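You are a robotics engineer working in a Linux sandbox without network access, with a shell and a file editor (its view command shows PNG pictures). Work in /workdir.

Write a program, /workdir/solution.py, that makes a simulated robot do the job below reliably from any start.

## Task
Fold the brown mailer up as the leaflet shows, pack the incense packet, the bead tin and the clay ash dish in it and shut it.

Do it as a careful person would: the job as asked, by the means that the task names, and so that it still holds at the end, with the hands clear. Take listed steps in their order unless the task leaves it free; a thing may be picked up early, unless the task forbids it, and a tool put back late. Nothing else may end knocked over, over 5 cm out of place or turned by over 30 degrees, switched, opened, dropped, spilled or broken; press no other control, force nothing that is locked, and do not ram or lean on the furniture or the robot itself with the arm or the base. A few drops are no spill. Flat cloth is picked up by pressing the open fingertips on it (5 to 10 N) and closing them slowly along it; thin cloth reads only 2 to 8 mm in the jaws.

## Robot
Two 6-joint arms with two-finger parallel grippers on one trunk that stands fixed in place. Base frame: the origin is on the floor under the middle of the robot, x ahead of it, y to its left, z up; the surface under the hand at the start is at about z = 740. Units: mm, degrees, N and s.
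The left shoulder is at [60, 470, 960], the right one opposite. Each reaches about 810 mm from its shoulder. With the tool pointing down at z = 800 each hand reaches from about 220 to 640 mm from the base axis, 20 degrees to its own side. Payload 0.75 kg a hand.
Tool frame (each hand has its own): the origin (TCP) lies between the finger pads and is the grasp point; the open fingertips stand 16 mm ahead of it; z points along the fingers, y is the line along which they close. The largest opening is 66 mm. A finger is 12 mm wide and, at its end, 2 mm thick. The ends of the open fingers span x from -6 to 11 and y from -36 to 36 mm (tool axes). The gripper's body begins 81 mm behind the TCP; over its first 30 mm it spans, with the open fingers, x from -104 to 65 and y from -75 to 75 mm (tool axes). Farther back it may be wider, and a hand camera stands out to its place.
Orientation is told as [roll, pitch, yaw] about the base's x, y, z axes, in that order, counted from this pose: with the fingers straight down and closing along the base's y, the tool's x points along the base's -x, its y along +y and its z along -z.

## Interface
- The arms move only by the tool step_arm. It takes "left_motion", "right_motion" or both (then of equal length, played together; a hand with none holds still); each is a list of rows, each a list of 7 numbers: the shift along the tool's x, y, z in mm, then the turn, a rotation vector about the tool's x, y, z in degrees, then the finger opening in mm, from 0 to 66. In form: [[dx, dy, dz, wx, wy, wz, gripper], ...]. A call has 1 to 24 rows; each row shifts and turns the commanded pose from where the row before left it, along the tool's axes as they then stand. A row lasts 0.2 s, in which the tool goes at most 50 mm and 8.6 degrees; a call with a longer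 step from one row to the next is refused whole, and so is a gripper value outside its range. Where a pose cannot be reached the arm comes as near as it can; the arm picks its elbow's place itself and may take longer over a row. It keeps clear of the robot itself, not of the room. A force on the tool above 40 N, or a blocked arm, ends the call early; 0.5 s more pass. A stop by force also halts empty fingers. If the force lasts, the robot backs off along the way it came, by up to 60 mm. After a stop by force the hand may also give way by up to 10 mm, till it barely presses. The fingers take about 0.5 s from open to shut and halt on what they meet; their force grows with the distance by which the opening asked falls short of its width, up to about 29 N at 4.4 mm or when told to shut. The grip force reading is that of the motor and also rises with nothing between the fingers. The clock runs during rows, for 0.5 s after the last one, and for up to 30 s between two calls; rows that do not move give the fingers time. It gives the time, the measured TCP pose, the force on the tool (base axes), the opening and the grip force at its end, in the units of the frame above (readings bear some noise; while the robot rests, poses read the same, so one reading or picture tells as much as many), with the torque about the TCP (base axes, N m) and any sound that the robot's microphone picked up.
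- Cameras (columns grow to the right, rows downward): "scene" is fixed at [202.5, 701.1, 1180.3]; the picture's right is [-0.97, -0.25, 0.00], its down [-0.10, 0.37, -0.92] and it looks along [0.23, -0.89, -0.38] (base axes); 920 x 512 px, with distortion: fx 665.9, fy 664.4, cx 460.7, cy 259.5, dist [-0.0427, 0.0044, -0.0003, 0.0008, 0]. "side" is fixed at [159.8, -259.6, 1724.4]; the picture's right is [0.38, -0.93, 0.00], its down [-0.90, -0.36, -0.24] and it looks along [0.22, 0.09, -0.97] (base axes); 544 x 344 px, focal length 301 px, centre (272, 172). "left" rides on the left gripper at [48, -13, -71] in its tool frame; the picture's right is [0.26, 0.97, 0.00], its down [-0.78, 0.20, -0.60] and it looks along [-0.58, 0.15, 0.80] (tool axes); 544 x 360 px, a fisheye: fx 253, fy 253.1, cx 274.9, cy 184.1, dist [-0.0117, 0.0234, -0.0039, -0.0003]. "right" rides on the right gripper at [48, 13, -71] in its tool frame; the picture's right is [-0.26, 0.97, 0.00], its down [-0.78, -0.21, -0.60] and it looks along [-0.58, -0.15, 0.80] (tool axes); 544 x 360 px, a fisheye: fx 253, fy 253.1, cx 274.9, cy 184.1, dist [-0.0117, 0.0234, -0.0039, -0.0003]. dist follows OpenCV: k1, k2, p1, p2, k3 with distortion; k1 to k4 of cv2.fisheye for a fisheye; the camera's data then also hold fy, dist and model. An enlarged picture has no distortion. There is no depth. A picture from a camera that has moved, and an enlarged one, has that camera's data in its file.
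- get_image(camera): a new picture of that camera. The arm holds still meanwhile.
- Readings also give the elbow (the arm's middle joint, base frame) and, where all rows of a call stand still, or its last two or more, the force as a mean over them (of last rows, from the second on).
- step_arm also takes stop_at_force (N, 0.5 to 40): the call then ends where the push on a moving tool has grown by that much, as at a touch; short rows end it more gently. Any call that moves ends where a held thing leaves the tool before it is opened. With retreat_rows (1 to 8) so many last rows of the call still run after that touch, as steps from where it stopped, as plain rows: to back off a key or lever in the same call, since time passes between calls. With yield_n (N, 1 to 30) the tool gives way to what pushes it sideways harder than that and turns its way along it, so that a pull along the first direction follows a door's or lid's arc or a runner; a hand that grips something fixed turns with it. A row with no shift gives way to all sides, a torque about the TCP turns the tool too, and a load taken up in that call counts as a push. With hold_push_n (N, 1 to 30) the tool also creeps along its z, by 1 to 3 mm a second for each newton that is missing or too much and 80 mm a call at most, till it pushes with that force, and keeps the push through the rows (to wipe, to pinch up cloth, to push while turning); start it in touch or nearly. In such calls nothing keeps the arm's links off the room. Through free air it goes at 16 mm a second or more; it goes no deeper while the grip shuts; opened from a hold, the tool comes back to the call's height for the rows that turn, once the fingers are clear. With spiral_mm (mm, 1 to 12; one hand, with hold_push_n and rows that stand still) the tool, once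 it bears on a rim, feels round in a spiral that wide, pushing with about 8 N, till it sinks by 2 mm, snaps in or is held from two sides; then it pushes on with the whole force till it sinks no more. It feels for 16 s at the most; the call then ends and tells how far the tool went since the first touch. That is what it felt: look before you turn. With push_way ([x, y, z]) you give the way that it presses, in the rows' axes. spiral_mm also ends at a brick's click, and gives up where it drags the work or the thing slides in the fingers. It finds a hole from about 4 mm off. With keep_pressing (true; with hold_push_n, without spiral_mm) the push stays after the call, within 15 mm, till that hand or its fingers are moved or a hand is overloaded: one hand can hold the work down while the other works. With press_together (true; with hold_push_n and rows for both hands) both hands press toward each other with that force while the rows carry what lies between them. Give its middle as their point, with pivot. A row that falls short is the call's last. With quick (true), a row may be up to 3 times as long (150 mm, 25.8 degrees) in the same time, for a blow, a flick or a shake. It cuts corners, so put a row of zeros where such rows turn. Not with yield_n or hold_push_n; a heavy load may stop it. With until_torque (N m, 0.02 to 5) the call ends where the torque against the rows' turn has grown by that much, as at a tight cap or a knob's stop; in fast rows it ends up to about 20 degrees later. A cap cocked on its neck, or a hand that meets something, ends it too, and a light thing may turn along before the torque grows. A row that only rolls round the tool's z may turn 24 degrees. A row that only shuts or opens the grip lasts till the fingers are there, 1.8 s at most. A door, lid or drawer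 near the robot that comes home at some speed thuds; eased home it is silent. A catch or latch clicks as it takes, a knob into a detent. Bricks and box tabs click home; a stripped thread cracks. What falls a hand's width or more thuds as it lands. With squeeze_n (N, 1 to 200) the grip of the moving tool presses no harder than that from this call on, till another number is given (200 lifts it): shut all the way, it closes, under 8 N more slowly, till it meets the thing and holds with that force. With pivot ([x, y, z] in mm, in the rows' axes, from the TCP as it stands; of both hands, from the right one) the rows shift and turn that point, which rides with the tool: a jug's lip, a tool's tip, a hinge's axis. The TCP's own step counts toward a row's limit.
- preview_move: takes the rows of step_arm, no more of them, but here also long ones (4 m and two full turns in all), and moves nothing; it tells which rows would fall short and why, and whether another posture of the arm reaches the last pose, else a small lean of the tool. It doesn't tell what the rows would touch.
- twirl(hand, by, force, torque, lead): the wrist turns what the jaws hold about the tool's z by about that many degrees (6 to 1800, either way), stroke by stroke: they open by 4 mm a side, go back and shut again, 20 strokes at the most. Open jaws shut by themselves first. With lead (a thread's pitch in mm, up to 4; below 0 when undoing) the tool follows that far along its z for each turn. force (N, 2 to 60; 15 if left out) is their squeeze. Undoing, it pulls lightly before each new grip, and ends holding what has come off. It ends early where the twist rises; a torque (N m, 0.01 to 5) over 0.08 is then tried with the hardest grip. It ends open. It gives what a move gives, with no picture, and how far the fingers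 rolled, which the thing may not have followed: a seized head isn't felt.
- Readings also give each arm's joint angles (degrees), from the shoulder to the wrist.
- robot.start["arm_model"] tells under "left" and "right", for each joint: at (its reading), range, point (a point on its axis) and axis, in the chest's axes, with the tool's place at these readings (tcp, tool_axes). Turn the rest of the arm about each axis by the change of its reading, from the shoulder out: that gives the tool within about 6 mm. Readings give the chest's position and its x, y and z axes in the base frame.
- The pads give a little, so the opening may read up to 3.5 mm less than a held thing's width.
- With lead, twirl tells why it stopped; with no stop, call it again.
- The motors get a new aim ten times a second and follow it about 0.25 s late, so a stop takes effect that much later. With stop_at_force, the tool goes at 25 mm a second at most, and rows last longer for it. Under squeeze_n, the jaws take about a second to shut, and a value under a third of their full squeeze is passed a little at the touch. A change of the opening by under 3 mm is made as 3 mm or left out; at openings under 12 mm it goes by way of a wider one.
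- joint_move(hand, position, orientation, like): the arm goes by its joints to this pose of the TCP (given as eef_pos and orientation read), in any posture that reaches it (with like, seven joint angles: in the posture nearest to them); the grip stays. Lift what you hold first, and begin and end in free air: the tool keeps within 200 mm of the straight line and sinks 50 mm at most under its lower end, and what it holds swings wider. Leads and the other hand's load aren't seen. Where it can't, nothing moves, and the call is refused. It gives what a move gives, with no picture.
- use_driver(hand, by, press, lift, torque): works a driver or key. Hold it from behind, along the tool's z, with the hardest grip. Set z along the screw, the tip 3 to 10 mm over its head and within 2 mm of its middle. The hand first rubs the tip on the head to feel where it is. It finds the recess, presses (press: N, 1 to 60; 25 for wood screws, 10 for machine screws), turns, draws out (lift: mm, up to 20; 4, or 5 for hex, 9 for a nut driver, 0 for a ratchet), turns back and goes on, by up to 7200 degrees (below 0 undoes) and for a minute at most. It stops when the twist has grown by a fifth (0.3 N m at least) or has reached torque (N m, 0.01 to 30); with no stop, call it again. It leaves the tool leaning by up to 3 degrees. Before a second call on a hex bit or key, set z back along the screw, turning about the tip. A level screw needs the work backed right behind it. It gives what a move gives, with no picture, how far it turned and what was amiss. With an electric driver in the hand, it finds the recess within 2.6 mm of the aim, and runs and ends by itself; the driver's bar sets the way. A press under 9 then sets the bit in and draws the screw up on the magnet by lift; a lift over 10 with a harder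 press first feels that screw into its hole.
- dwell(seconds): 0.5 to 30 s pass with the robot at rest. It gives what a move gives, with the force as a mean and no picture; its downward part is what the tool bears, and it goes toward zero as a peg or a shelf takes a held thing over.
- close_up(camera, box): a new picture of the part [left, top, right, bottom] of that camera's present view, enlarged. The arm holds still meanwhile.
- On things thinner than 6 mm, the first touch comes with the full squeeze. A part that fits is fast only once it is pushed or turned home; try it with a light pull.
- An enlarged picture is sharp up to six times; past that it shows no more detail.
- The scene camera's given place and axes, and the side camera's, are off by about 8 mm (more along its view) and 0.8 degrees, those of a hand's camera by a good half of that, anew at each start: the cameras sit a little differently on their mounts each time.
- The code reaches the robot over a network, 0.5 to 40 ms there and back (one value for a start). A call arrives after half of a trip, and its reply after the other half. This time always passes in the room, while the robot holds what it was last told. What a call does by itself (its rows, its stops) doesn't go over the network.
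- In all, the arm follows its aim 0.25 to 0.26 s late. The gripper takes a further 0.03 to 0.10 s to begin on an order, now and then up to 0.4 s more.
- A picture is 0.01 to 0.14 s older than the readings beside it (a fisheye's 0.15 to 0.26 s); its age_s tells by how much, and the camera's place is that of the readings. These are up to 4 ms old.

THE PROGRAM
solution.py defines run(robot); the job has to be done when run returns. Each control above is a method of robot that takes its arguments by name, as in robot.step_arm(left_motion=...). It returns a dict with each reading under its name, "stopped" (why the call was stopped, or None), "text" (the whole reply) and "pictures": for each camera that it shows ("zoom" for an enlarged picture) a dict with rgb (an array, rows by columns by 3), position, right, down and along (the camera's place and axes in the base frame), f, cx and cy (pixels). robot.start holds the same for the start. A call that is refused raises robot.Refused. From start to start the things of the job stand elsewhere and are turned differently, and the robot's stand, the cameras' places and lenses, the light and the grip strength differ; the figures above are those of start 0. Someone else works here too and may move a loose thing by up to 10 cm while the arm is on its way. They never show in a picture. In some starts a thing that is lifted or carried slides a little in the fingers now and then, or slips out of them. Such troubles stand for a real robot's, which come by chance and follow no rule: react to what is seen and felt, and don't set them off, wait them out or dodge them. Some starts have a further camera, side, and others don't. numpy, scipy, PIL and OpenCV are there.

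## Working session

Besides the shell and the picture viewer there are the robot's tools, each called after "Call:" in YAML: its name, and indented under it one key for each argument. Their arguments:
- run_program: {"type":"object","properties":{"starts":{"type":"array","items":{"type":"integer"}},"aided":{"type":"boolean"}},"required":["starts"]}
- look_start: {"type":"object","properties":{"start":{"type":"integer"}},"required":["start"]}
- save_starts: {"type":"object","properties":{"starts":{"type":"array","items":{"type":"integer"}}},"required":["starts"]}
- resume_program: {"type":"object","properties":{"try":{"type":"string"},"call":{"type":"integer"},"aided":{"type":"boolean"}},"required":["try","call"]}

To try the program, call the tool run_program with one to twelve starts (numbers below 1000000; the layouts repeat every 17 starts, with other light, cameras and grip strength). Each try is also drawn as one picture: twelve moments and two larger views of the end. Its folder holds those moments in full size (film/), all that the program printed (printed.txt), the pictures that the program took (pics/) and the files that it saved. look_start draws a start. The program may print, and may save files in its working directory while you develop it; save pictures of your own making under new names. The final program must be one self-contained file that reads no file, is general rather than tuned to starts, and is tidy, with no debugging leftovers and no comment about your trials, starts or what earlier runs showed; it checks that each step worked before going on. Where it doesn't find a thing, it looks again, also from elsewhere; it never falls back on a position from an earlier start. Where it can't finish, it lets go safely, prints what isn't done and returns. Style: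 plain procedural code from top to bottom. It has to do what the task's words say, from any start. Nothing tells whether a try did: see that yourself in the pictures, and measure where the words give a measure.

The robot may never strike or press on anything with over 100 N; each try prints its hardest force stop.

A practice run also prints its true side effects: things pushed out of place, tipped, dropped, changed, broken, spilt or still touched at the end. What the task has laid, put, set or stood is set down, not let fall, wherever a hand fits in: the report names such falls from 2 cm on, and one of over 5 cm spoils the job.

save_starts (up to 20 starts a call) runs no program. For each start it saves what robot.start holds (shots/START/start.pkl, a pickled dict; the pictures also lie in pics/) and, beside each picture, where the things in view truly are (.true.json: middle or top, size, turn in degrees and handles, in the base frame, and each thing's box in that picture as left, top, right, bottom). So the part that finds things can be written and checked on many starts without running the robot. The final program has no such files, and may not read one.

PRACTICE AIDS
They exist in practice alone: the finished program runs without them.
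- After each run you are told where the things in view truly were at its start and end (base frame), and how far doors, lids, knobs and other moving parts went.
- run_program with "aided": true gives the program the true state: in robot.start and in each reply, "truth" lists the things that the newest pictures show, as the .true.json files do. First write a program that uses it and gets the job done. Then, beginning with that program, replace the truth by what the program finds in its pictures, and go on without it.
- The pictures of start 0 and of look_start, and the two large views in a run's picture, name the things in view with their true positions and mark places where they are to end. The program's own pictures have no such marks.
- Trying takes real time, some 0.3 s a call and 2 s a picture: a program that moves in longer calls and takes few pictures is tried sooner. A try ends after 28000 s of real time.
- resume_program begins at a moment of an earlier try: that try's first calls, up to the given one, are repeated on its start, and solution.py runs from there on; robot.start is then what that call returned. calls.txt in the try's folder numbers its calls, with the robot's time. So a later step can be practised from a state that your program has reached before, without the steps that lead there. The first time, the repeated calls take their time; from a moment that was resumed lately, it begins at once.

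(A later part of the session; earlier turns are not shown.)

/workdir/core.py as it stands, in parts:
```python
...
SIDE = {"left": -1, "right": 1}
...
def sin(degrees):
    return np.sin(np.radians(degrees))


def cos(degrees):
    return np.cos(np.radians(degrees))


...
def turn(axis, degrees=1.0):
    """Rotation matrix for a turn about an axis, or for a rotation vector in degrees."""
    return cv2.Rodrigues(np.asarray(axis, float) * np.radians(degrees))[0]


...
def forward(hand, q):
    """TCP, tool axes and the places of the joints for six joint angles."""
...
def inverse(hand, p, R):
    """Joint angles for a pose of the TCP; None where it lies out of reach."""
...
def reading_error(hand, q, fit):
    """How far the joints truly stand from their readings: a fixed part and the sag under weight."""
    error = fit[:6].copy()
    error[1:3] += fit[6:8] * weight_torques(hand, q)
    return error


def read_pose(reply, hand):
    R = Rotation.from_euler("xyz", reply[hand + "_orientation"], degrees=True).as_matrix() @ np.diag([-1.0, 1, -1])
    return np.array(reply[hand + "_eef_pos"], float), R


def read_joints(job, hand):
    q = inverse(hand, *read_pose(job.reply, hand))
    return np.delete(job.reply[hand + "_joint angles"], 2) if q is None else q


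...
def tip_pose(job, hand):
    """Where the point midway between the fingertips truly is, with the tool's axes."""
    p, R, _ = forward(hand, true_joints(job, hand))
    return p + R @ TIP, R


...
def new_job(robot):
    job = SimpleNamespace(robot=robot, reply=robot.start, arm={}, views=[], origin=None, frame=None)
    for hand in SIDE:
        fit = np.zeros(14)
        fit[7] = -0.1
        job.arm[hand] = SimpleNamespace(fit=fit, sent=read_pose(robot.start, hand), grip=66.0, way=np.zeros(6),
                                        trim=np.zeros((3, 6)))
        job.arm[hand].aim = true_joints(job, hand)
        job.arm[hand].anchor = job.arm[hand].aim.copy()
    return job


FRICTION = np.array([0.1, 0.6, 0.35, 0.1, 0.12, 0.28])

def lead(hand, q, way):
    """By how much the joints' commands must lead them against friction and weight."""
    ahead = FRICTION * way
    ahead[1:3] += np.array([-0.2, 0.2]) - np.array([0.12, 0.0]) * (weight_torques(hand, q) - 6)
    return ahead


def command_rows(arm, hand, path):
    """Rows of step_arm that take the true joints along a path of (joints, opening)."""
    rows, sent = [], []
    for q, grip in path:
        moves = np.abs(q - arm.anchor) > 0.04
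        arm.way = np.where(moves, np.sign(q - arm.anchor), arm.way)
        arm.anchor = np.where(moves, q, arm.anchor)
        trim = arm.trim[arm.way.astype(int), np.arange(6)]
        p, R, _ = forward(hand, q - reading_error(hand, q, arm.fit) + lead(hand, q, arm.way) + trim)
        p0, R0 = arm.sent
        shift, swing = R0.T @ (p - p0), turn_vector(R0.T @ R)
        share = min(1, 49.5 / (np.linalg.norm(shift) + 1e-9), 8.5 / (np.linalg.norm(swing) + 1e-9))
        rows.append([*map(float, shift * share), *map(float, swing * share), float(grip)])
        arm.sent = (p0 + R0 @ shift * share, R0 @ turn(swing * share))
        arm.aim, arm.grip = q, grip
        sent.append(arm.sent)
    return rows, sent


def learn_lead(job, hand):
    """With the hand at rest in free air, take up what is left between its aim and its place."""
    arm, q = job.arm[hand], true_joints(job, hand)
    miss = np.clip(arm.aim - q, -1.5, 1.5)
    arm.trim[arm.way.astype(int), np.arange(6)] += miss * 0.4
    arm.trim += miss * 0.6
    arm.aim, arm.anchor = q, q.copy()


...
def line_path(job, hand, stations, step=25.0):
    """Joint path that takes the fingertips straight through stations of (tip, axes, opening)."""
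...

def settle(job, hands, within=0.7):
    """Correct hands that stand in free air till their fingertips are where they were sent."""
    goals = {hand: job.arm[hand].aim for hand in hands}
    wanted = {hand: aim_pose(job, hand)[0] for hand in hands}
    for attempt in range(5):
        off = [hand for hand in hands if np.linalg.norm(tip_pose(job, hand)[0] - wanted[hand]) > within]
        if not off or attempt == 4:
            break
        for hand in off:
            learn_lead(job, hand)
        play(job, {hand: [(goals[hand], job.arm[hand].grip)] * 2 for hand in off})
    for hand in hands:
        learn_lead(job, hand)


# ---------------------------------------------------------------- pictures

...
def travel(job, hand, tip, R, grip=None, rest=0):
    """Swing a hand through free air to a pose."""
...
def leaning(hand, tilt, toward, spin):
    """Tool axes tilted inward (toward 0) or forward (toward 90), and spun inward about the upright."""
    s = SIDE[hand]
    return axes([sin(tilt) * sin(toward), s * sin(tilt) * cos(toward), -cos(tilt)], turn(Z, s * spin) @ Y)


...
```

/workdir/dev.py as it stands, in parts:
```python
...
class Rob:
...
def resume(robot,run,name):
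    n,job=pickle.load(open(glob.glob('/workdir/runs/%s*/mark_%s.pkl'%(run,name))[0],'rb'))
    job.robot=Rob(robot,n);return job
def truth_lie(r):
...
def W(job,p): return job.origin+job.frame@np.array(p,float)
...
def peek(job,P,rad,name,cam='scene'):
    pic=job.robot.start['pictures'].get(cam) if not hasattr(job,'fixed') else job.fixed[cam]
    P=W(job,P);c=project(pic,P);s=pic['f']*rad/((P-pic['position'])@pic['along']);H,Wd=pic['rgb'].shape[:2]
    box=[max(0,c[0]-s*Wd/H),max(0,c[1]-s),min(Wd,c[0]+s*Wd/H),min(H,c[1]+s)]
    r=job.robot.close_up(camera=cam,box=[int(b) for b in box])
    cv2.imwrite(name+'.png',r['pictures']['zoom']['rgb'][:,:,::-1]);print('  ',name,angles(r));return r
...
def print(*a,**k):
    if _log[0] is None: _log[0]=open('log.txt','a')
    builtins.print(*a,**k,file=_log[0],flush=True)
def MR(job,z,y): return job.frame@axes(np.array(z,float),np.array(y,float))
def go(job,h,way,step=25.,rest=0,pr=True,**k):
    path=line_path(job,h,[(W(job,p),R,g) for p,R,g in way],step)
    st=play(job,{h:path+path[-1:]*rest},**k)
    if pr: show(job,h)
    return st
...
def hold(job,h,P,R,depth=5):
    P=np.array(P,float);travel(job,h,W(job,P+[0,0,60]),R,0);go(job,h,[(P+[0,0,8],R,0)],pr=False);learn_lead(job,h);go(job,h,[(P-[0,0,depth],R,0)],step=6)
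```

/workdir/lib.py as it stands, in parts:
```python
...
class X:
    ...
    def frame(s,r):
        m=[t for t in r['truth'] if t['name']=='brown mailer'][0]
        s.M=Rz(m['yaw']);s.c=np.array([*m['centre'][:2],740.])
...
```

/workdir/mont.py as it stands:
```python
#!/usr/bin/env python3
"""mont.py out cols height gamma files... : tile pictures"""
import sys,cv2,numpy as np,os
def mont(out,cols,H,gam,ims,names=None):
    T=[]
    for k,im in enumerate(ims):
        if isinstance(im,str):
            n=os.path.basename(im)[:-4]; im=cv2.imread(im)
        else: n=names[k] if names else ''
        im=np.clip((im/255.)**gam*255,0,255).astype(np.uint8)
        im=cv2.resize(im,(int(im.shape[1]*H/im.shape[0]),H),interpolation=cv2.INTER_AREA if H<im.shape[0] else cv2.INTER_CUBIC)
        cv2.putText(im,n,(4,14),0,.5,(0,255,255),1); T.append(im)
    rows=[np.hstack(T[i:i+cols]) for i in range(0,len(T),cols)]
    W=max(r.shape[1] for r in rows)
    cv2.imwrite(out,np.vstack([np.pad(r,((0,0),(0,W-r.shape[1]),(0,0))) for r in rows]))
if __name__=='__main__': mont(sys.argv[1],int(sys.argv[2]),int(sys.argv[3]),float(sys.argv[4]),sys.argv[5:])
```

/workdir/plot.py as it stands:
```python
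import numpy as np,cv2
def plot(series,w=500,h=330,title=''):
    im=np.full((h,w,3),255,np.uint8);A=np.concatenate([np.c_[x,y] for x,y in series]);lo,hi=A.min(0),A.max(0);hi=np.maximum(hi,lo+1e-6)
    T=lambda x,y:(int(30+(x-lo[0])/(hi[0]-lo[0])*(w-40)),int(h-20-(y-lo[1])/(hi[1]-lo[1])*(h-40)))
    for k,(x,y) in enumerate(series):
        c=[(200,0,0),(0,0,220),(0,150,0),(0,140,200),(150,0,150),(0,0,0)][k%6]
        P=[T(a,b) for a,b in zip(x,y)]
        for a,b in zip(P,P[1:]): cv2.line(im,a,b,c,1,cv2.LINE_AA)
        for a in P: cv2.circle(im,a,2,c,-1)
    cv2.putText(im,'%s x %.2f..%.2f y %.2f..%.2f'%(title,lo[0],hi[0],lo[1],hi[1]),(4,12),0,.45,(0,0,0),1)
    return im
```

Call:
resume_program:
  try: "010_start13"
  call: 35
  aided: true

```text
start 13: the program ran to its end; ended at 98 s after 43 calls; force stops 0; side effects: mailer back is still touched; picture: runs/015_start13/film.png
truly, at the start (base frame, mm): brown mailer middle [334.0, 12.0, 741.0], turned -72.0 degrees; incense packet middle [500.0, -375.0, 749.0], turned -170.0 degrees; brown mailer inside top [338.0, 13.0, 743.0], turned -72.0 degrees; bead tin middle [446.0, 296.0, 749.0], turned -21.0 degrees; clay ash dish middle [586.0, -210.0, 748.0], turned 59.0 degrees; brown mailer left outer wall middle [295.0, 130.0, 741.0], turned to -0.0 degrees (shut 90.0, open 0.0); brown mailer left back ear middle [378.0, 146.0, 741.0], turned to 0.0 degrees (shut 90.0, open 0.0); brown mailer back wall middle [415.0, 39.0, 741.0], turned to -0.0 degrees (shut 90.0, open 0.0); brown mailer left wall top middle [284.0, 164.0, 741.0], turned to 0.0 degrees (shut 90.0, open 0.0); brown mailer left front ear middle [219.0, 93.0, 741.0], turned to -0.0 degrees (shut 90.0, open 0.0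); brown mailer front wall middle [253.0, -15.0, 741.0], turned to 0.0 degrees (shut 90.0, open 0.0); brown mailer left inner wall middle [273.0, 196.0, 741.0], turned to 0.0 degrees (shut 90.0, open 0.0); brown mailer left lid wing middle [462.0, 165.0, 741.0], turned to 0.0 degrees (shut 90.0, open 0.0); brown mailer lid middle [495.0, 65.0, 741.0], turned to -0.0 degrees (shut 90.0, open 0.0); brown mailer right back ear middle [450.0, -70.0, 741.0], turned to 0.0 degrees (shut 90.0, open 0.0); brown mailer right inner wall middle [395.0, -173.0, 741.0], turned to 0.0 degrees (shut 90.0, open 0.0)
truly, at the end (base frame, mm): brown mailer middle [335.0, 10.0, 742.0], turned -72.0 degrees; incense packet middle [500.0, -375.0, 749.0], turned -170.0 degrees; brown mailer inside top [339.0, 11.0, 743.0], turned -72.0 degrees; bead tin middle [446.0, 296.0, 749.0], turned -21.0 degrees; clay ash dish middle [586.0, -210.0, 748.0], turned 59.0 degrees; brown mailer back wall middle [417.0, 37.0, 741.0], turned to -0.0 degrees (shut 90.0, open 0.0); brown mailer right back ear middle [451.0, -72.0, 742.0], turned to 0.1 degrees (shut 90.0, open 0.0); brown mailer left back ear middle [380.0, 144.0, 742.0], turned to 0.0 degrees (shut 90.0, open 0.0); brown mailer lid middle [496.0, 63.0, 741.0], turned to 0.0 degrees (shut 90.0, open 0.0); brown mailer right lid wing middle [529.0, -37.0, 742.0], turned to 0.0 degrees (shut 90.0, open 0.0); brown mailer right outer wall middle [375.0, -109.0, 742.0], turned to 0.0 degrees (shut 90.0, open 0.0); brown mailer left lid wing middle [463.0, 163.0, 742.0], turned to 0.0 degrees (shut 90.0, open 0.0); brown mailer right wall top middle [385.0, -142.0, 742.0], turned to -0.0 degrees (shut 90.0, open 0.0); brown mailer left outer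 wall middle [296.0, 129.0, 742.0], turned to 0.0 degrees (shut 90.0, open 0.0); brown mailer right inner wall middle [396.0, -174.0, 742.0], turned to -0.0 degrees (shut 90.0, open 0.0); brown mailer left wall top middle [285.0, 162.0, 742.0], turned to -0.0 degrees (shut 90.0, open 0.0)
truly, parts that move: brown mailer left outer wall turns from 90 (shut) to 0 (open) degrees: -0 at the start, -0 to -0 on the way, 0 at the end; brown mailer left back ear turns from 90 (shut) to 0 (open) degrees: 0 at the start, 0 to 0 on the way, 0 at the end; brown mailer back wall turns from 90 (shut) to 0 (open) degrees: -0 at the start, -0 to -0 on the way, -0 at the end; brown mailer left wall top turns from 90 (shut) to 0 (open) degrees: 0 at the start, 0 to 0 on the way, -0 at the end; brown mailer left front ear turns from 90 (shut) to 0 (open) degrees: -0 at the start, -0 to -0 on the way, -0 at the end; brown mailer front wall turns from 90 (shut) to 0 (open) degrees: 0 at the start, 0 to 0 on the way, -0 at the end; brown mailer left inner wall turns from 90 (shut) to 0 (open) degrees: 0 at the start, 0 to 0 on the way, -0 at the end; brown mailer left lid wing turns from 90 (shut) to 0 (open) degrees: 0 at the start, 0 to 0 on the way, 0 at the end
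```

```bash
cd /workdir && d=$(ls -d runs/* | tail -1); cat $d/log.txt; python3 mont.py a.png 4 200 0.8 $d/p0.png $d/o*.png $d/p[2-7].png $d/q7.png
```

```text
 l aim [-30.  85.  -5.] at [-25.6  86.8   3.6] rot 1.3 F [-3.6 -0.9  8.1] g 0.0 25.6
 r aim [127.3  80.    9.5] at [125.9  80.8   9.4] rot 0.3 F [ 1.1 -3.9  0.7] g 40.0 0.1
 r aim [124.1  77.6   8.4] at [124.1  77.6   8.4] rot 0.0 F [-0.4  0.9 -1.8] g 40.0 0.1
 r aim [126.3  80.    2. ] at [125.9  83.3   8.3] rot 1.0 F [ 0.3 -3.2  0.8] g 40.0 0.1
 r aim [104.3  80.    2. ] at [120.3  86.1   5.1] rot 1.5 F [ 6.5 -5.5  1.9] g 40.6 2.1
   p0  [([335.0, 10.0, 742.0], -72.0, 0)]
 r aim [103.7  80.   13.8] at [120.1  86.1  10.4] rot 1.5 F [ 3.1 -0.2 -1.8] g 40.6 1.6
   o12 rbe=6.4 [([335.0, 10.0, 742.0], -72.0, 0)]
 r aim [100.5  80.   23.6] at [98.5 77.9 20.9] rot 0.5 F [-0.5  0.3 -2.4] g 40.0 0.0
   o24  [([335.0, 10.0, 742.0], -72.0, 0)]
 r aim [95.4 80.  32.6] at [96.2 79.6 29.8] rot 0.4 F [ 0.3 -1.4 -1.8] g 40.0 0.0
   o36  [([335.0, 10.0, 742.0], -72.0, 0)]
 r aim [88.4 80.  40.3] at [88.5 79.1 37.9] rot 0.4 F [ 0.5  0.5 -1.4] g 40.0 0.1
   o48  [([335.0, 10.0, 742.0], -72.0, 0)]
 r aim [117.1  80.   57. ] at [114.9  85.3  59.3] rot 0.8 F [-2.3  4.4 -1.1] g 40.0 0.0
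   p2  [([335.0, 10.0, 742.0], -72.0, 0)]
 r aim [130.  80.   2.] at [127.8  81.7   7. ] rot 0.7 F [ 0.8 -4.   1.2] g 0.0 26.0
 r aim [112.5  80.   32.4] at [113.1  79.3  31.4] rot 0.9 F [ 1.  -0.8 -2.5] g 0.0 26.0
   p3  [([335.0, 10.0, 742.0], -72.0, 0)]
 r aim [128.1  80.    4.2] at [127.7  83.7  10.2] rot 0.6 F [ 0.3 -2.1  1.9] g 0.0 26.0
   q3  [([335.0, 10.0, 742.0], -72.0, 0)]
 r aim [94.  80.  39.5] at [95.  80.8 41.6] rot 0.5 F [ 1.6 -4.   0.5] g 0.0 26.0
   p4  [([335.0, 10.0, 742.0], -72.0, 0)]
 r aim [121.7  80.   22.9] at [121.8  86.   29. ] rot 1.0 F [-1.1  1.4  1.8] g 0.0 26.1
   q4  [([335.0, 10.0, 742.0], -72.0, 0)]
 r aim [80.8 80.  38.6] at [80.6 80.7 41.8] rot 0.5 F [ 1.2 -3.8  1.4] g 0.0 26.1
   p5  [([335.0, 10.0, 742.0], -72.0, 0)]
 r aim [112.5  80.   32.4] at [111.8  83.2  32.9] rot 0.7 F [0.3 0.8 0.1] g 0.0 25.9
   q5  [([335.0, 10.0, 742.0], -72.0, 0)]
 r aim [68.6 80.  33.2] at [68.7 79.8 37.1] rot 0.7 F [ 1.3 -3.7  1.3] g 0.0 26.0
   p6  [([335.0, 10.0, 742.0], -72.0, 0)]
 r aim [100.5  80.   38.2] at [100.4  84.2  40.3] rot 0.9 F [-2.2  4.5 -1. ] g 0.0 25.9
   q6  [([335.0, 10.0, 742.0], -72.0, 0)]
 r aim [57.3 80.  21.2] at [56.2 80.7 24.8] rot 0.7 F [ 1.  -3.9  0.8] g 0.0 25.5
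   p7  [([335.0, 10.0, 742.0], -72.0, 0)]
 r aim [84.  80.  39.2] at [83.2 84.7 40. ] rot 1.0 F [-1.7  4.7 -2.3] g 0.0 25.6
   q7  [([335.0, 10.0, 742.0], -72.0, 0)]
```

View /workdir/a.png

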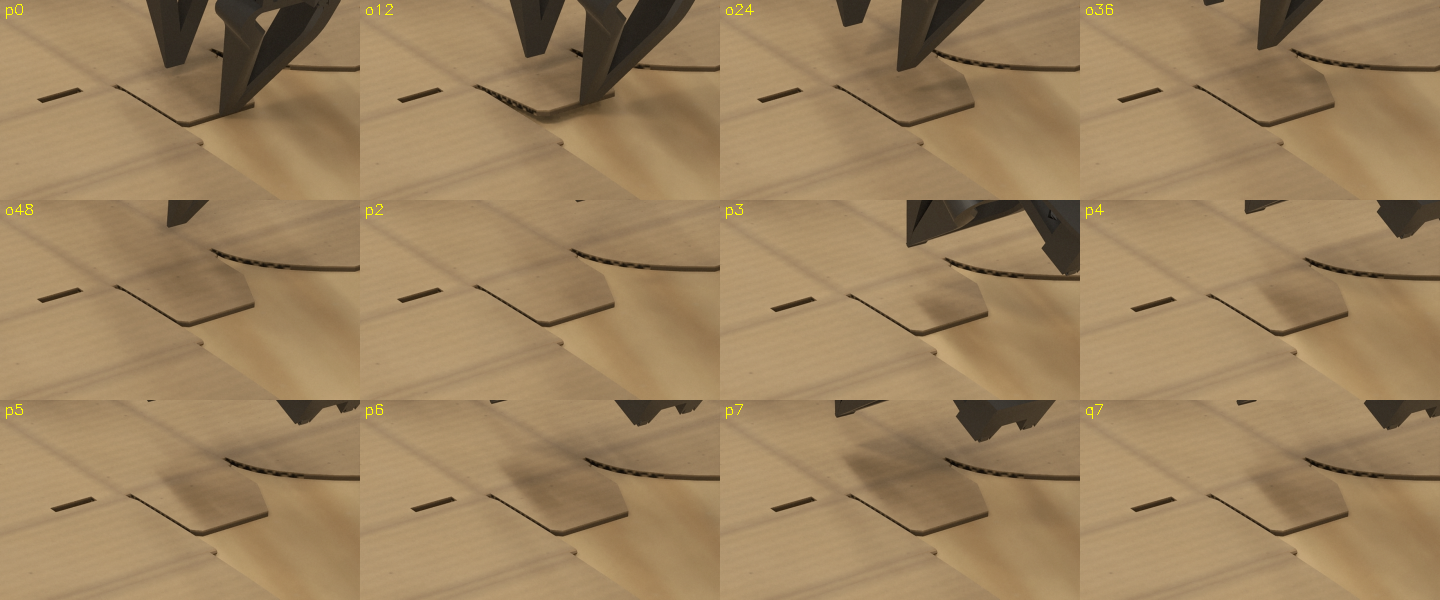

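```bash
cd /workdir && cat > solution.py <<'E'
import sys; sys.path.insert(0,'/workdir')
from dev import *
def run(robot):
    job=resume(robot,'010_start13','cal')
    P={'left':(W(job,[-120,0,60]),leaning('left',10,0,0)),'right':(W(job,[130,80,60]),leaning('right',10,0,10))}
    for h in SIDE: travel(job,h,*P[h],0)
    D=[]
    def send(d,n=1,still=0):
        m={}
        for h in SIDE:
            p0,R0=job.arm[h].sent;job.arm[h].sent=(p0+d,R0)
            m[h+'_motion']=[[*map(float,R0.T@d/n),0,0,0,0]]*n+[[0]*7]*still
        job.reply=job.robot.step_arm(**m)
        D.append(({h:job.arm[h].sent for h in SIDE},{k:v for k,v in job.reply.items() if k[:4] in('left','righ')}))
    d=np.array([14,0,-20.])
    for n,still in((1,0),(8,0),(1,4)):
        for k in range(6): send(d,n,still);send(-d,n,still)
    for k in range(12): send(d*0)
    for s in(1,-1,1,-1):
        for k in range(10): send(s*d/10)
    pickle.dump(D,open('id.pkl','wb'))
E
```

```text
(no output)
```

Call:
resume_program:
  try: "010_start13"
  call: 35

```text
start 13: the program ran to its end; ended at 148 s after 90 calls; force stops 0; side effects: none; picture: runs/016_start13/film.png
truly, at the start (base frame, mm): brown mailer middle [334.0, 12.0, 741.0], turned -72.0 degrees; incense packet middle [500.0, -375.0, 749.0], turned -170.0 degrees; brown mailer inside top [338.0, 13.0, 743.0], turned -72.0 degrees; bead tin middle [446.0, 296.0, 749.0], turned -21.0 degrees; clay ash dish middle [586.0, -210.0, 748.0], turned 59.0 degrees; brown mailer left outer wall middle [295.0, 130.0, 741.0], turned to -0.0 degrees (shut 90.0, open 0.0); brown mailer left back ear middle [378.0, 146.0, 741.0], turned to 0.0 degrees (shut 90.0, open 0.0); brown mailer back wall middle [415.0, 39.0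, 741.0], turned to -0.0 degrees (shut 90.0, open 0.0); brown mailer left wall top middle [284.0, 164.0, 741.0], turned to 0.0 degrees (shut 90.0, open 0.0); brown mailer left front ear middle [219.0, 93.0, 741.0], turned to -0.0 degrees (shut 90.0, open 0.0); brown mailer front wall middle [253.0, -15.0, 741.0], turned to 0.0 degrees (shut 90.0, open 0.0); brown mailer left inner wall middle [273.0, 196.0, 741.0], turned to 0.0 degrees (shut 90.0, open 0.0); brown mailer left lid wing middle [462.0, 165.0, 741.0], turned to 0.0 degrees (shut 90.0, open 0.0); brown mailer lid middle [495.0, 65.0, 741.0], turned to -0.0 degrees (shut 90.0, open 0.0); brown mailer right back ear middle [450.0, -70.0, 741.0], turned to 0.0 degrees (shut 90.0, open 0.0); brown mailer right inner wall middle [395.0, -173.0, 741.0], turned to 0.0 degrees (shut 90.0, open 0.0)
truly, at the end (base frame, mm): brown mailer middle [334.0, 12.0, 741.0], turned -72.0 degrees; incense packet middle [500.0, -375.0, 749.0], turned -170.0 degrees; brown mailer inside top [338.0, 13.0, 743.0], turned -72.0 degrees; bead tin middle [446.0, 296.0, 749.0], turned -21.0 degrees; clay ash dish middle [586.0, -210.0, 748.0], turned 59.0 degrees; brown mailer right back ear middle [450.0, -70.0, 741.0], turned to 0.0 degrees (shut 90.0, open 0.0); brown mailer left outer wall middle [295.0, 130.0, 741.0], turned to -0.0 degrees (shut 90.0, open 0.0); brown mailer left wall top middle [284.0, 164.0, 741.0], turned to 0.0 degrees (shut 90.0, open 0.0); brown mailer left inner wall middle [273.0, 196.0, 741.0], turned to 0.0 degrees (shut 90.0, open 0.0); brown mailer right outer wall middle [373.0, -107.0, 741.0], turned to -0.0 degrees (shut 90.0, open 0.0); brown mailer right wall top middle [384.0, -140.0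, 741.0], turned to 0.0 degrees (shut 90.0, open 0.0); brown mailer left back ear middle [378.0, 146.0, 741.0], turned to 0.0 degrees (shut 90.0, open 0.0); brown mailer left front ear middle [219.0, 93.0, 741.0], turned to -0.0 degrees (shut 90.0, open 0.0); brown mailer right lid wing middle [528.0, -35.0, 741.0], turned to 0.0 degrees (shut 90.0, open 0.0); brown mailer right inner wall middle [395.0, -173.0, 741.0], turned to 0.0 degrees (shut 90.0, open 0.0); brown mailer back wall middle [415.0, 39.0, 741.0], turned to -0.0 degrees (shut 90.0, open 0.0)
truly, parts that move: brown mailer left outer wall turns from 90 (shut) to 0 (open) degrees: -0 at the start, -0 to -0 on the way, -0 at the end; brown mailer left back ear turns from 90 (shut) to 0 (open) degrees: 0 at the start, 0 to 0 on the way, 0 at the end; brown mailer back wall turns from 90 (shut) to 0 (open) degrees: -0 at the start, -0 to -0 on the way, -0 at the end; brown mailer left wall top turns from 90 (shut) to 0 (open) degrees: 0 at the start, 0 to 0 on the way, 0 at the end; brown mailer left front ear turns from 90 (shut) to 0 (open) degrees: -0 at the start, -0 to -0 on the way, -0 at the end; brown mailer front wall turns from 90 (shut) to 0 (open) degrees: 0 at the start, 0 to 0 on the way, 0 at the end; brown mailer left inner wall turns from 90 (shut) to 0 (open) degrees: 0 at the start, 0 to 0 on the way, 0 at the end; brown mailer left lid wing turns from 90 (shut) to 0 (open) degrees: 0 at the start, 0 to 0 on the way, 0 at the end
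```

```bash
cd /workdir && d=$(ls -d runs/* | tail -1); python3 - $d <<'E'
import pickle,numpy as np,cv2,sys
from core import *
from plot import plot
D=pickle.load(open(sys.argv[1]+'/id.pkl','rb'));n=np.arange(len(D));ims=[]
for h in SIDE:
    Qc=np.array([inverse(h,*d[0][h]) for d in D]);Qi=np.array([inverse(h,*read_pose(d[1],h)) for d in D]);E=Qc-Qi
    row=[plot([(n[0:36:2],E[0:36:2,j]),(n[1:36:2],E[1:36:2,j]),(n[36:],E[36:,j])],460,300,title='j%d'%j) for j in (0,1,2,4)]
    ims.append(np.hstack(row))
cv2.imwrite('a.png',np.vstack(ims))
E
```

```text
(no output)
```

View /workdir/a.png

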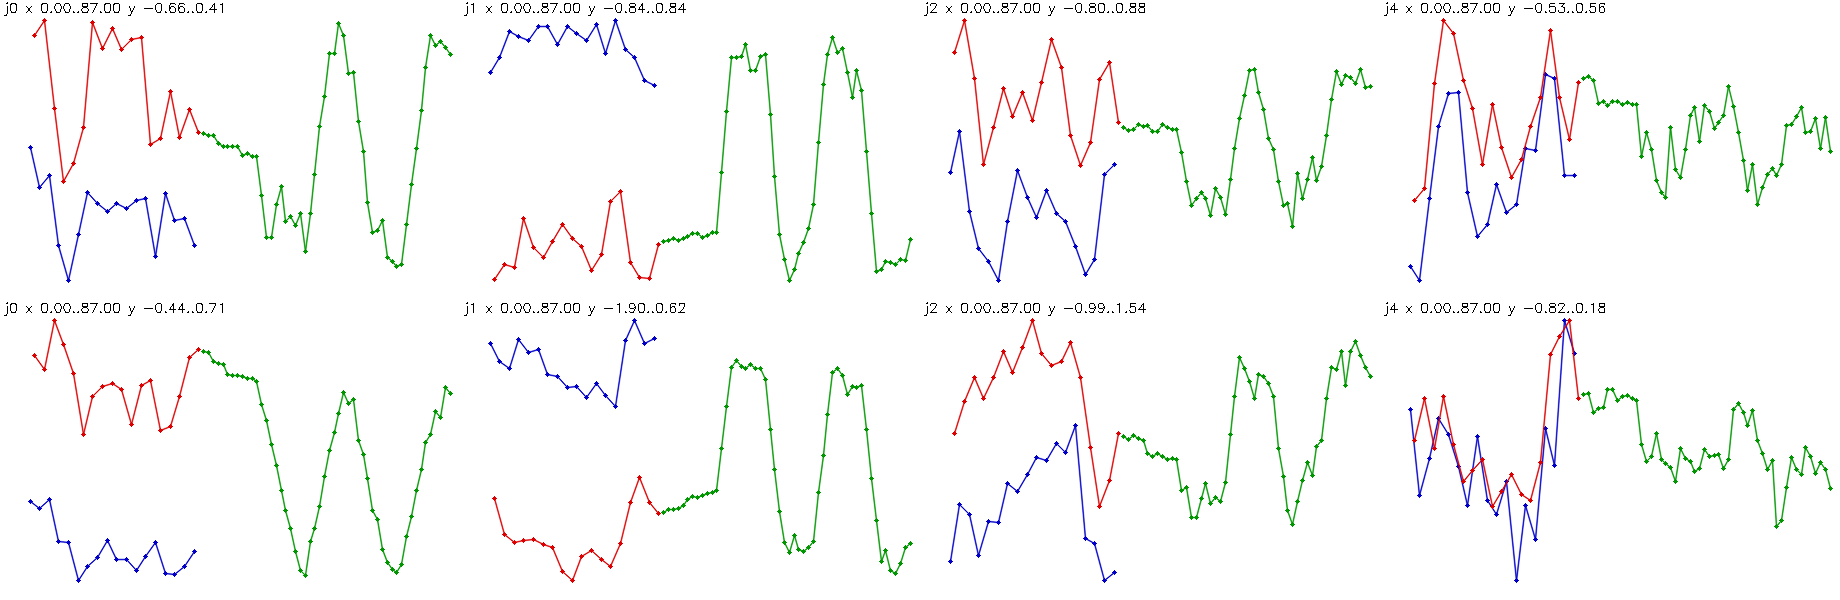

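```bash
cd /workdir && python3 - <<'E'
import re
s=open('core.py').read()
s=s.replace("FRICTION = np.array([0.1, 0.6, 0.35, 0.1, 0.12, 0.28])","FRICTION = np.array([0.28, 0.65, 0.42, 0.12, 0.1, 0.28])")
s=s.replace("""way=np.zeros(6),
                                        trim=np.zeros((3, 6)))""","""way=np.zeros(6),
                                        bias=np.zeros(6), drift=np.zeros(6))""")
s=s.replace("""        trim = arm.trim[arm.way.astype(int), np.arange(6)]
        p, R, _ = forward(hand, q - reading_error(hand, q, arm.fit) + lead(hand, q, arm.way) + trim)
""","""        arm.drift = arm.drift * np.exp(-np.abs(q - arm.aim).max() / 15)
        p, R, _ = forward(hand, q - reading_error(hand, q, arm.fit) + lead(hand, q, arm.way) + arm.bias + arm.drift)
""")
s=s.replace("""    arm.trim[arm.way.astype(int), np.arange(6)] += miss * 0.4
    arm.trim += miss * 0.6
""","""    arm.bias += 0.15 * (miss + arm.drift)
    arm.drift = 0.85 * (miss + arm.drift)
""")
a=s.index("def settle(");b=s.index("# ---------------------------------------------------------------- pictures")
s=s[:a]+'''def arrive(job, hand, path):
    """End a path through free air exactly: stop a little short in every joint, then creep up by the readings."""
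    arm, (goal, grip) = job.arm[hand], path[-1]
    came = ([arm.aim] + [q for q, _ in path])[-2]
    way = np.where(np.abs(goal - came) > 0.5, np.sign(goal - came), np.sign(goal - arm.aim))
    short = goal - 0.5 * way
    play(job, {hand: path[:-1] + [(short - 0.3 * way, grip), (short, grip)]})
    for share in (0.75, 1, 1):
        learn_lead(job, hand)
        rest = np.maximum((goal - arm.aim) * way, 0)
        if rest.max() < 0.1:
            break
        play(job, {hand: [(arm.aim + share * rest * way, grip)]})
    learn_lead(job, hand)


'''+s[b:]
open('core.py','w').write(s)
s=open('dev.py').read()
s=s.replace("    job.robot=Rob(robot,n);return job","""    for a in job.arm.values():
        if not hasattr(a,'bias'): a.bias=a.trim[0]*.3;a.drift=np.zeros(6)
    job.robot=Rob(robot,n);return job""")
s+='''
def arr(job,h,way,step=25.,pr=True):
    arrive(job,h,line_path(job,h,[(W(job,p),R,g) for p,R,g in way],step))
    if pr: print('  arrive',h,job.frame.T@(tip_pose(job,h)[0]-W(job,way[-1][0])))
_play=core.play
def play(job,paths,**k):
    st=_play(job,paths,**k)
    pickle.dump({h:(inverse(h,*job.arm[h].sent),read_joints(job,h),job.reply[h+'_wrist_force'],job.reply[h+'_wrist_torque'],job.arm[h].way.copy()) for h in SIDE},open('trace.pkl','ab'))
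    return st
core.play=play
'''
open('dev.py','w').write(s)
E
cat > solution.py <<'E'
import sys; sys.path.insert(0,'/workdir')
from dev import *
def run(robot):
    job=resume(robot,'010_start13','cal')
    hold(job,'left',[-30,85,3],MR(job,[sin(35),0,-cos(35)],-X),12)
    h='right';a=8;R=MR(job,[-sin(a),0,-cos(a)],-X);y=80;g=50;B=job.frame.T@R[:,1]*g/2
    A=lambda p:(np.array(p)+B,R,g)
    travel(job,h,W(job,[125,y,50]),R,g);arr(job,h,[A([145,y,6])])
    go(job,h,[A([145,y,-4])],step=3)
    go(job,h,[A([118,y,-4])],step=4)
    peek(job,[110,y,20],45,'p0')
    arc=lambda t,r,e=0:[90+r*cos(t)+e*sin(t),y,1.5+r*sin(t)-e*cos(t)]
    for t in (0,12,24,36,48):
        go(job,h,[A([90+49.5*cos(t)-20,y,49.5*sin(t)])],step=4)
        peek(job,[110,y,20],45,'o%d'%t)
    go(job,h,[A(arc(48,70))],step=10)
    peek(job,[110,y,20],45,'p2')
    a=35;R=MR(job,[-sin(a),0,-cos(a)],-X)
    go(job,h,[([160,y,40],R,0)]);arr(job,h,[([150,y,2],R,0)]);go(job,h,[([130,y,2],R,0)],step=10)
    k=3
    for t0,t1 in((10,60),(45,90),(70,110),(90,130),(110,155)):
        go(job,h,[(arc(t,38,4),R,0) for t in np.linspace(t0,t1,5)],step=8)
        peek(job,[100,y,20],45,'p%d'%k)
        go(job,h,[(arc(t,38,4),R,0) for t in np.linspace(t1,t1-50,4)],step=8)
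        peek(job,[100,y,20],45,'q%d'%k);k+=1
E
```

```text
(no output)
```

Call:
resume_program:
  try: "010_start13"
  call: 35
  aided: true

```text
start 13: the program ran to its end; ended at 101 s after 48 calls; force stops 0; side effects: mailer back is still touched; picture: runs/017_start13/film.png
truly, at the start (base frame, mm): brown mailer middle [334.0, 12.0, 741.0], turned -72.0 degrees; incense packet middle [500.0, -375.0, 749.0], turned -170.0 degrees; brown mailer inside top [338.0, 13.0, 743.0], turned -72.0 degrees; bead tin middle [446.0, 296.0, 749.0], turned -21.0 degrees; clay ash dish middle [586.0, -210.0, 748.0], turned 59.0 degrees; brown mailer left outer wall middle [295.0, 130.0, 741.0], turned to -0.0 degrees (shut 90.0, open 0.0); brown mailer left back ear middle [378.0, 146.0, 741.0], turned to 0.0 degrees (shut 90.0, open 0.0); brown mailer back wall middle [415.0, 39.0, 741.0], turned to -0.0 degrees (shut 90.0, open 0.0); brown mailer left wall top middle [284.0, 164.0, 741.0], turned to 0.0 degrees (shut 90.0, open 0.0); brown mailer left front ear middle [219.0, 93.0, 741.0], turned to -0.0 degrees (shut 90.0, open 0.0); brown mailer front wall middle [253.0, -15.0, 741.0], turned to 0.0 degrees (shut 90.0, open 0.0); brown mailer left inner wall middle [273.0, 196.0, 741.0], turned to 0.0 degrees (shut 90.0, open 0.0); brown mailer left lid wing middle [462.0, 165.0, 741.0], turned to 0.0 degrees (shut 90.0, open 0.0); brown mailer lid middle [495.0, 65.0, 741.0], turned to -0.0 degrees (shut 90.0, open 0.0); brown mailer right back ear middle [450.0, -70.0, 741.0], turned to 0.0 degrees (shut 90.0, open 0.0); brown mailer right inner wall middle [395.0, -173.0, 741.0], turned to 0.0 degrees (shut 90.0, open 0.0)
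truly, at the end (base frame, mm): brown mailer middle [342.0, 4.0, 742.0], turned -70.0 degrees; incense packet middle [500.0, -375.0, 749.0], turned -170.0 degrees; brown mailer inside top [346.0, 6.0, 743.0], turned -70.0 degrees; bead tin middle [446.0, 296.0, 749.0], turned -21.0 degrees; clay ash dish middle [586.0, -210.0, 748.0], turned 59.0 degrees; brown mailer back wall middle [423.0, 34.0, 741.0], turned to 0.0 degrees (shut 90.0, open 0.0); brown mailer right back ear middle [461.0, -73.0, 742.0], turned to 0.0 degrees (shut 90.0, open 0.0); brown mailer left back ear middle [382.0, 140.0, 742.0], turned to 0.1 degrees (shut 90.0, open 0.0); brown mailer lid middle [501.0, 63.0, 742.0], turned to 0.0 degrees (shut 90.0, open 0.0); brown mailer right outer wall middle [386.0, -113.0, 742.0], turned to 0.0 degrees (shut 90.0, open 0.0); brown mailer left lid wing middle [465.0, 162.0, 742.0], turned to 0.0 degrees (shut 90.0, open 0.0); brown mailer right lid wing middle [538.0, -36.0, 742.0], turned to 0.0 degrees (shut 90.0, open 0.0); brown mailer right wall top middle [398.0, -146.0, 742.0], turned to 0.0 degrees (shut 90.0, open 0.0); brown mailer left outer wall middle [299.0, 122.0, 742.0], turned to 0.0 degrees (shut 90.0, open 0.0); brown mailer right inner wall middle [410.0, -178.0, 742.0], turned to -0.0 degrees (shut 90.0, open 0.0); brown mailer left wall top middle [287.0, 154.0, 742.0], turned to -0.0 degrees (shut 90.0, open 0.0)
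truly, parts that move: brown mailer left outer wall turns from 90 (shut) to 0 (open) degrees: -0 at the start, -0 to -0 on the way, 0 at the end; brown mailer left back ear turns from 90 (shut) to 0 (open) degrees: 0 at the start, 0 to 0.1 on the way, 0.1 at the end; brown mailer back wall turns from 90 (shut) to 0 (open) degrees: -0 at the start, -0 to -0 on the way, 0 at the end; brown mailer left wall top turns from 90 (shut) to 0 (open) degrees: 0 at the start, 0 to 0 on the way, -0 at the end; brown mailer left front ear turns from 90 (shut) to 0 (open) degrees: -0 at the start, -0 to -0 on the way, -0 at the end; brown mailer front wall turns from 90 (shut) to 0 (open) degrees: 0 at the start, 0 to 0 on the way, -0 at the end; brown mailer left inner wall turns from 90 (shut) to 0 (open) degrees: 0 at the start, 0 to 0 on the way, -0 at the end; brown mailer left lid wing turns from 90 (shut) to 0 (open) degrees: 0 at the start, 0 to 0 on the way, 0 at the end
```

```bash
cd /workdir && d=$(ls -d runs/* | tail -1); cat $d/log.txt; python3 mont.py a.png 4 200 0.8 $d/p0.png $d/o[1-4]*.png $d/p[2-7].png $d/q7.png
```

```text
 l aim [-30.  85.  -9.] at [-23.5  87.2   3.4] rot 1.1 F [-6.8 -2.  12.2] g 0.0 25.6
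  arrive right [-0.9  0.9 -0.4]
 r aim [120.2  80.   -0.5] at [118.8  82.    6.6] rot 0.5 F [ 2.6 -3.2 12. ] g 50.2 0.6
 r aim [93.2 80.  -0.5] at [117.6  91.2   6.3] rot 2.0 F [ 10.6 -10.9  12.9] g 51.2 3.9
   p0  [([342.0, 6.0, 742.0], -70.0, 0)]
 r aim [94.7 80.   3.5] at [117.7  91.5   6.4] rot 2.1 F [4.8 0.2 5.6] g 50.6 3.1
   o0  [([342.0, 6.0, 742.0], -70.0, 0)]
 r aim [93.7 80.  13.8] at [92.2 79.9  8.4] rot 0.3 F [ 0.3  0.8 -1.6] g 49.9 0.0
   o12  [([342.0, 5.0, 742.0], -70.0, 0)]
 r aim [90.5 80.  23.6] at [91.6 80.4 17.7] rot 0.3 F [-0.4  1.  -2.9] g 49.9 0.2
   o24  [([342.0, 5.0, 742.0], -70.0, 0)]
 r aim [85.3 80.  32.6] at [86.7 79.7 26.4] rot 0.6 F [-0.1  0.1 -2.1] g 49.9 0.0
   o36  [([342.0, 5.0, 742.0], -70.0, 0)]
 r aim [78.4 80.  40.3] at [80.3 78.  31.2] rot 0.7 F [ 1.5 -2.9 -0.9] g 49.9 0.1
   o48  [([342.0, 5.0, 742.0], -70.0, 0)]
 r aim [112.1  80.   57. ] at [110.1  80.2  52.6] rot 0.7 F [-2.5  5.8 -1.6] g 49.9 0.1
   p2  [([342.0, 5.0, 742.0], -70.0, 0)]
 r aim [160.  80.  40.] at [160.8  81.9  40.4] rot 0.5 F [ 0.2 -0.1  1.5] g 0.0 25.8
  arrive right [0.5 2.8 0.6]
 r aim [130.  80.   2.] at [146.1  84.9   1. ] rot 1.5 F [ 6.8 -4.5  1.5] g 0.0 26.0
 r aim [112.5  80.   32.4] at [114.2  77.5  29.1] rot 0.4 F [ 0.5 -0.5 -1.6] g 0.0 25.8
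   p3  [([342.0, 5.0, 742.0], -70.0, 0)]
 r aim [128.1  80.    4.2] at [126.2  77.8   4. ] rot 0.6 F [ 0.8 -3.8  2.1] g 0.0 25.8
   q3  [([342.0, 5.0, 742.0], -70.0, 0)]
 r aim [94.  80.  39.5] at [94.3 77.3 37.8] rot 0.5 F [ 2.  -3.   0.4] g 0.0 26.0
   p4  [([342.0, 5.0, 742.0], -70.0, 0)]
 r aim [121.7  80.   22.9] at [119.6  79.3  23.6] rot 0.2 F [0.2 1.5 1.1] g 0.0 25.5
   q4  [([342.0, 5.0, 742.0], -70.0, 0)]
 r aim [80.8 80.  38.6] at [80.3 78.9 36.9] rot 0.2 F [ 1.9 -4.4  1.5] g 0.0 26.0
   p5  [([342.0, 5.0, 742.0], -70.0, 0)]
 r aim [112.5  80.   32.4] at [112.   80.1  31. ] rot 0.2 F [0.2 0.8 0.4] g 0.0 25.8
   q5  [([342.0, 5.0, 742.0], -70.0, 0)]
 r aim [68.6 80.  33.2] at [68.9 78.3 31.7] rot 0.3 F [ 0.3 -4.2  1. ] g 0.0 25.9
   p6  [([342.0, 5.0, 742.0], -70.0, 0)]
 r aim [100.5  80.   38.2] at [99.8 79.3 34.5] rot 0.8 F [-2.7  4.9 -1.6] g 0.0 25.5
   q6  [([342.0, 5.0, 742.0], -70.0, 0)]
 r aim [57.3 80.  21.2] at [60.  79.7 20.3] rot 0.3 F [ 2.3 -5.2  0.5] g 0.0 25.3
   p7  [([342.0, 4.0, 742.0], -70.0, 0)]
 r aim [84.  80.  39.2] at [84.4 79.6 35.7] rot 0.5 F [-1.4  4.6 -1.9] g 0.0 26.2
   q7  [([342.0, 4.0, 742.0], -70.0, 0)]
```

View /workdir/a.png

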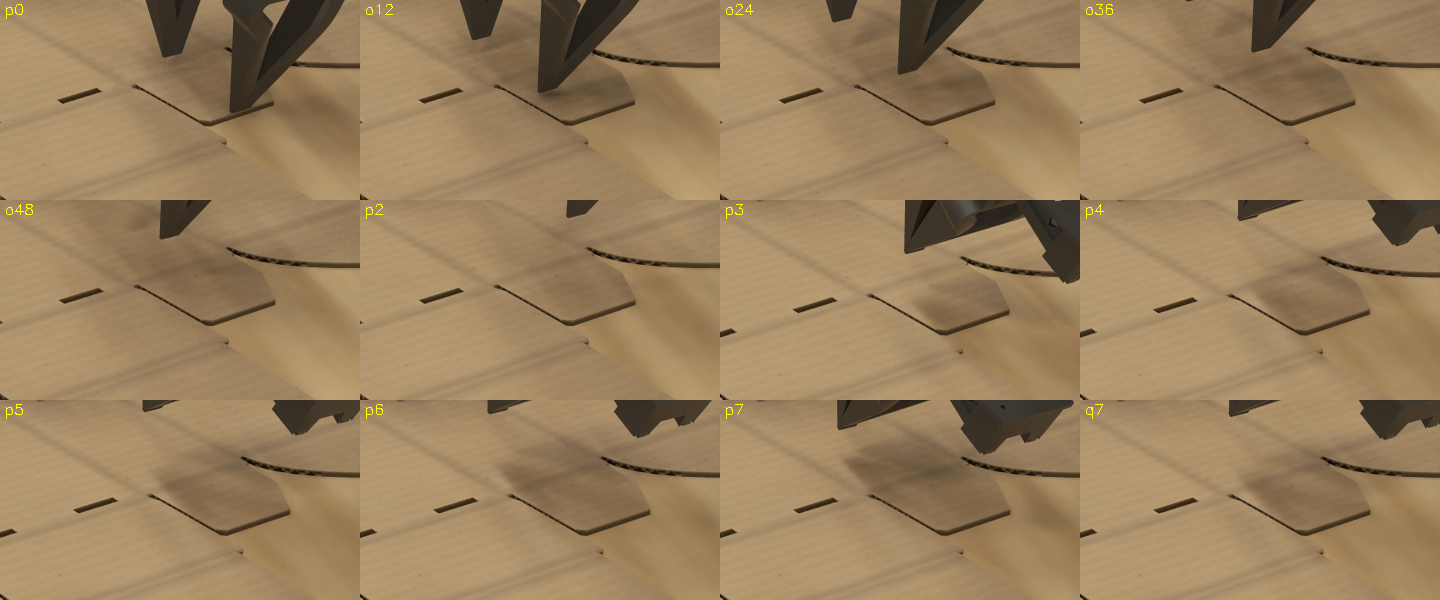

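```bash
cd /workdir && cat > solution.py <<'E'
import sys; sys.path.insert(0,'/workdir')
from dev import *
def run(robot):
    job=resume(robot,'010_start13','cal')
    rng=np.random.default_rng(0)
    for tilt,tow,spin in((0,0,0),(40,0,0),(30,70,50)):
        P={'left':np.array([300,330,740.]),'right':np.array([330,-330,740.])}
        R={h:leaning(h,tilt,tow,spin) for h in P}
        for h in P: travel(job,h,P[h]+40*Z,R[h],0)
        play(job,{h:line_path(job,h,[(P[h]-3*Z,R[h],0)],8) for h in P})
        for k in range(16):
            d=np.array([rng.uniform(-14,14),rng.uniform(-14,14),rng.uniform(-11,-6)]);w=rng.normal(size=3)*[.7,.7,2]
            play(job,{h:line_path(job,h,[(P[h]+d,turn(w)@R[h],0)],8) for h in P})
        play(job,{h:line_path(job,h,[(P[h]+40*Z,R[h],0)],8) for h in P})
E
```

```text
(no output)
```

Call:
resume_program:
  try: "010_start13"
  call: 35

```text
start 13: the program ran to its end; ended at 137 s after 60 calls; force stops 45, the hardest at 64 N; side effects: tree bough tipped; tree bough was pushed out of place; picture: runs/018_start13/film.png
truly, at the start (base frame, mm): brown mailer middle [334.0, 12.0, 741.0], turned -72.0 degrees; incense packet middle [500.0, -375.0, 749.0], turned -170.0 degrees; brown mailer inside top [338.0, 13.0, 743.0], turned -72.0 degrees; bead tin middle [446.0, 296.0, 749.0], turned -21.0 degrees; clay ash dish middle [586.0, -210.0, 748.0], turned 59.0 degrees; brown mailer left outer wall middle [295.0, 130.0, 741.0], turned to -0.0 degrees (shut 90.0, open 0.0); brown mailer left back ear middle [378.0, 146.0, 741.0], turned to 0.0 degrees (shut 90.0, open 0.0); brown mailer back wall middle [415.0, 39.0, 741.0], turned to -0.0 degrees (shut 90.0, open 0.0); brown mailer left wall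 top middle [284.0, 164.0, 741.0], turned to 0.0 degrees (shut 90.0, open 0.0); brown mailer left front ear middle [219.0, 93.0, 741.0], turned to -0.0 degrees (shut 90.0, open 0.0); brown mailer front wall middle [253.0, -15.0, 741.0], turned to 0.0 degrees (shut 90.0, open 0.0); brown mailer left inner wall middle [273.0, 196.0, 741.0], turned to 0.0 degrees (shut 90.0, open 0.0); brown mailer left lid wing middle [462.0, 165.0, 741.0], turned to 0.0 degrees (shut 90.0, open 0.0); brown mailer lid middle [495.0, 65.0, 741.0], turned to -0.0 degrees (shut 90.0, open 0.0); brown mailer right back ear middle [450.0, -70.0, 741.0], turned to 0.0 degrees (shut 90.0, open 0.0); brown mailer right inner wall middle [395.0, -173.0, 741.0], turned to 0.0 degrees (shut 90.0, open 0.0)
truly, at the end (base frame, mm): brown mailer middle [334.0, 12.0, 741.0], turned -72.0 degrees; incense packet middle [500.0, -375.0, 749.0], turned -170.0 degrees; brown mailer inside top [338.0, 13.0, 743.0], turned -72.0 degrees; bead tin middle [446.0, 296.0, 749.0], turned -21.0 degrees; clay ash dish middle [586.0, -210.0, 748.0], turned 59.0 degrees; brown mailer left inner wall middle [273.0, 196.0, 741.0], turned to 0.0 degrees (shut 90.0, open 0.0); brown mailer left wall top middle [284.0, 164.0, 741.0], turned to 0.0 degrees (shut 90.0, open 0.0); brown mailer right inner wall middle [395.0, -173.0, 741.0], turned to 0.0 degrees (shut 90.0, open 0.0); clay trunk middle [394.0, -513.0, 810.0], turned -92.0 degrees; brown mailer left outer wall middle [295.0, 130.0, 741.0], turned to -0.0 degrees (shut 90.0, open 0.0); clay bough middle [457.0, -486.0, 773.0], turned -11.0 degrees; brown mailer right wall top middle [384.0, -140.0, 741.0], turned to 0.0 degrees (shut 90.0, open 0.0);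 pegged painting block middle [451.0, -487.0, 756.0], turned -93.0 degrees; brown mailer left back ear middle [378.0, 146.0, 741.0], turned to 0.0 degrees (shut 90.0, open 0.0); brown mailer right front ear middle [290.0, -123.0, 741.0], turned to -0.0 degrees (shut 90.0, open 0.0); brown mailer right outer wall middle [373.0, -107.0, 741.0], turned to -0.0 degrees (shut 90.0, open 0.0)
truly, parts that move: brown mailer left outer wall turns from 90 (shut) to 0 (open) degrees: -0 at the start, -0 to -0 on the way, -0 at the end; brown mailer left back ear turns from 90 (shut) to 0 (open) degrees: 0 at the start, 0 to 0 on the way, 0 at the end; brown mailer back wall turns from 90 (shut) to 0 (open) degrees: -0 at the start, -0 to -0 on the way, -0 at the end; brown mailer left wall top turns from 90 (shut) to 0 (open) degrees: 0 at the start, 0 to 0 on the way, 0 at the end; brown mailer left front ear turns from 90 (shut) to 0 (open) degrees: -0 at the start, -0 to -0 on the way, -0 at the end; brown mailer front wall turns from 90 (shut) to 0 (open) degrees: 0 at the start, 0 to 0 on the way, 0 at the end; brown mailer left inner wall turns from 90 (shut) to 0 (open) degrees: 0 at the start, 0 to 0 on the way, 0 at the end; brown mailer left lid wing turns from 90 (shut) to 0 (open) degrees: 0 at the start, 0 to 0 on the way, 0 at the end
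```

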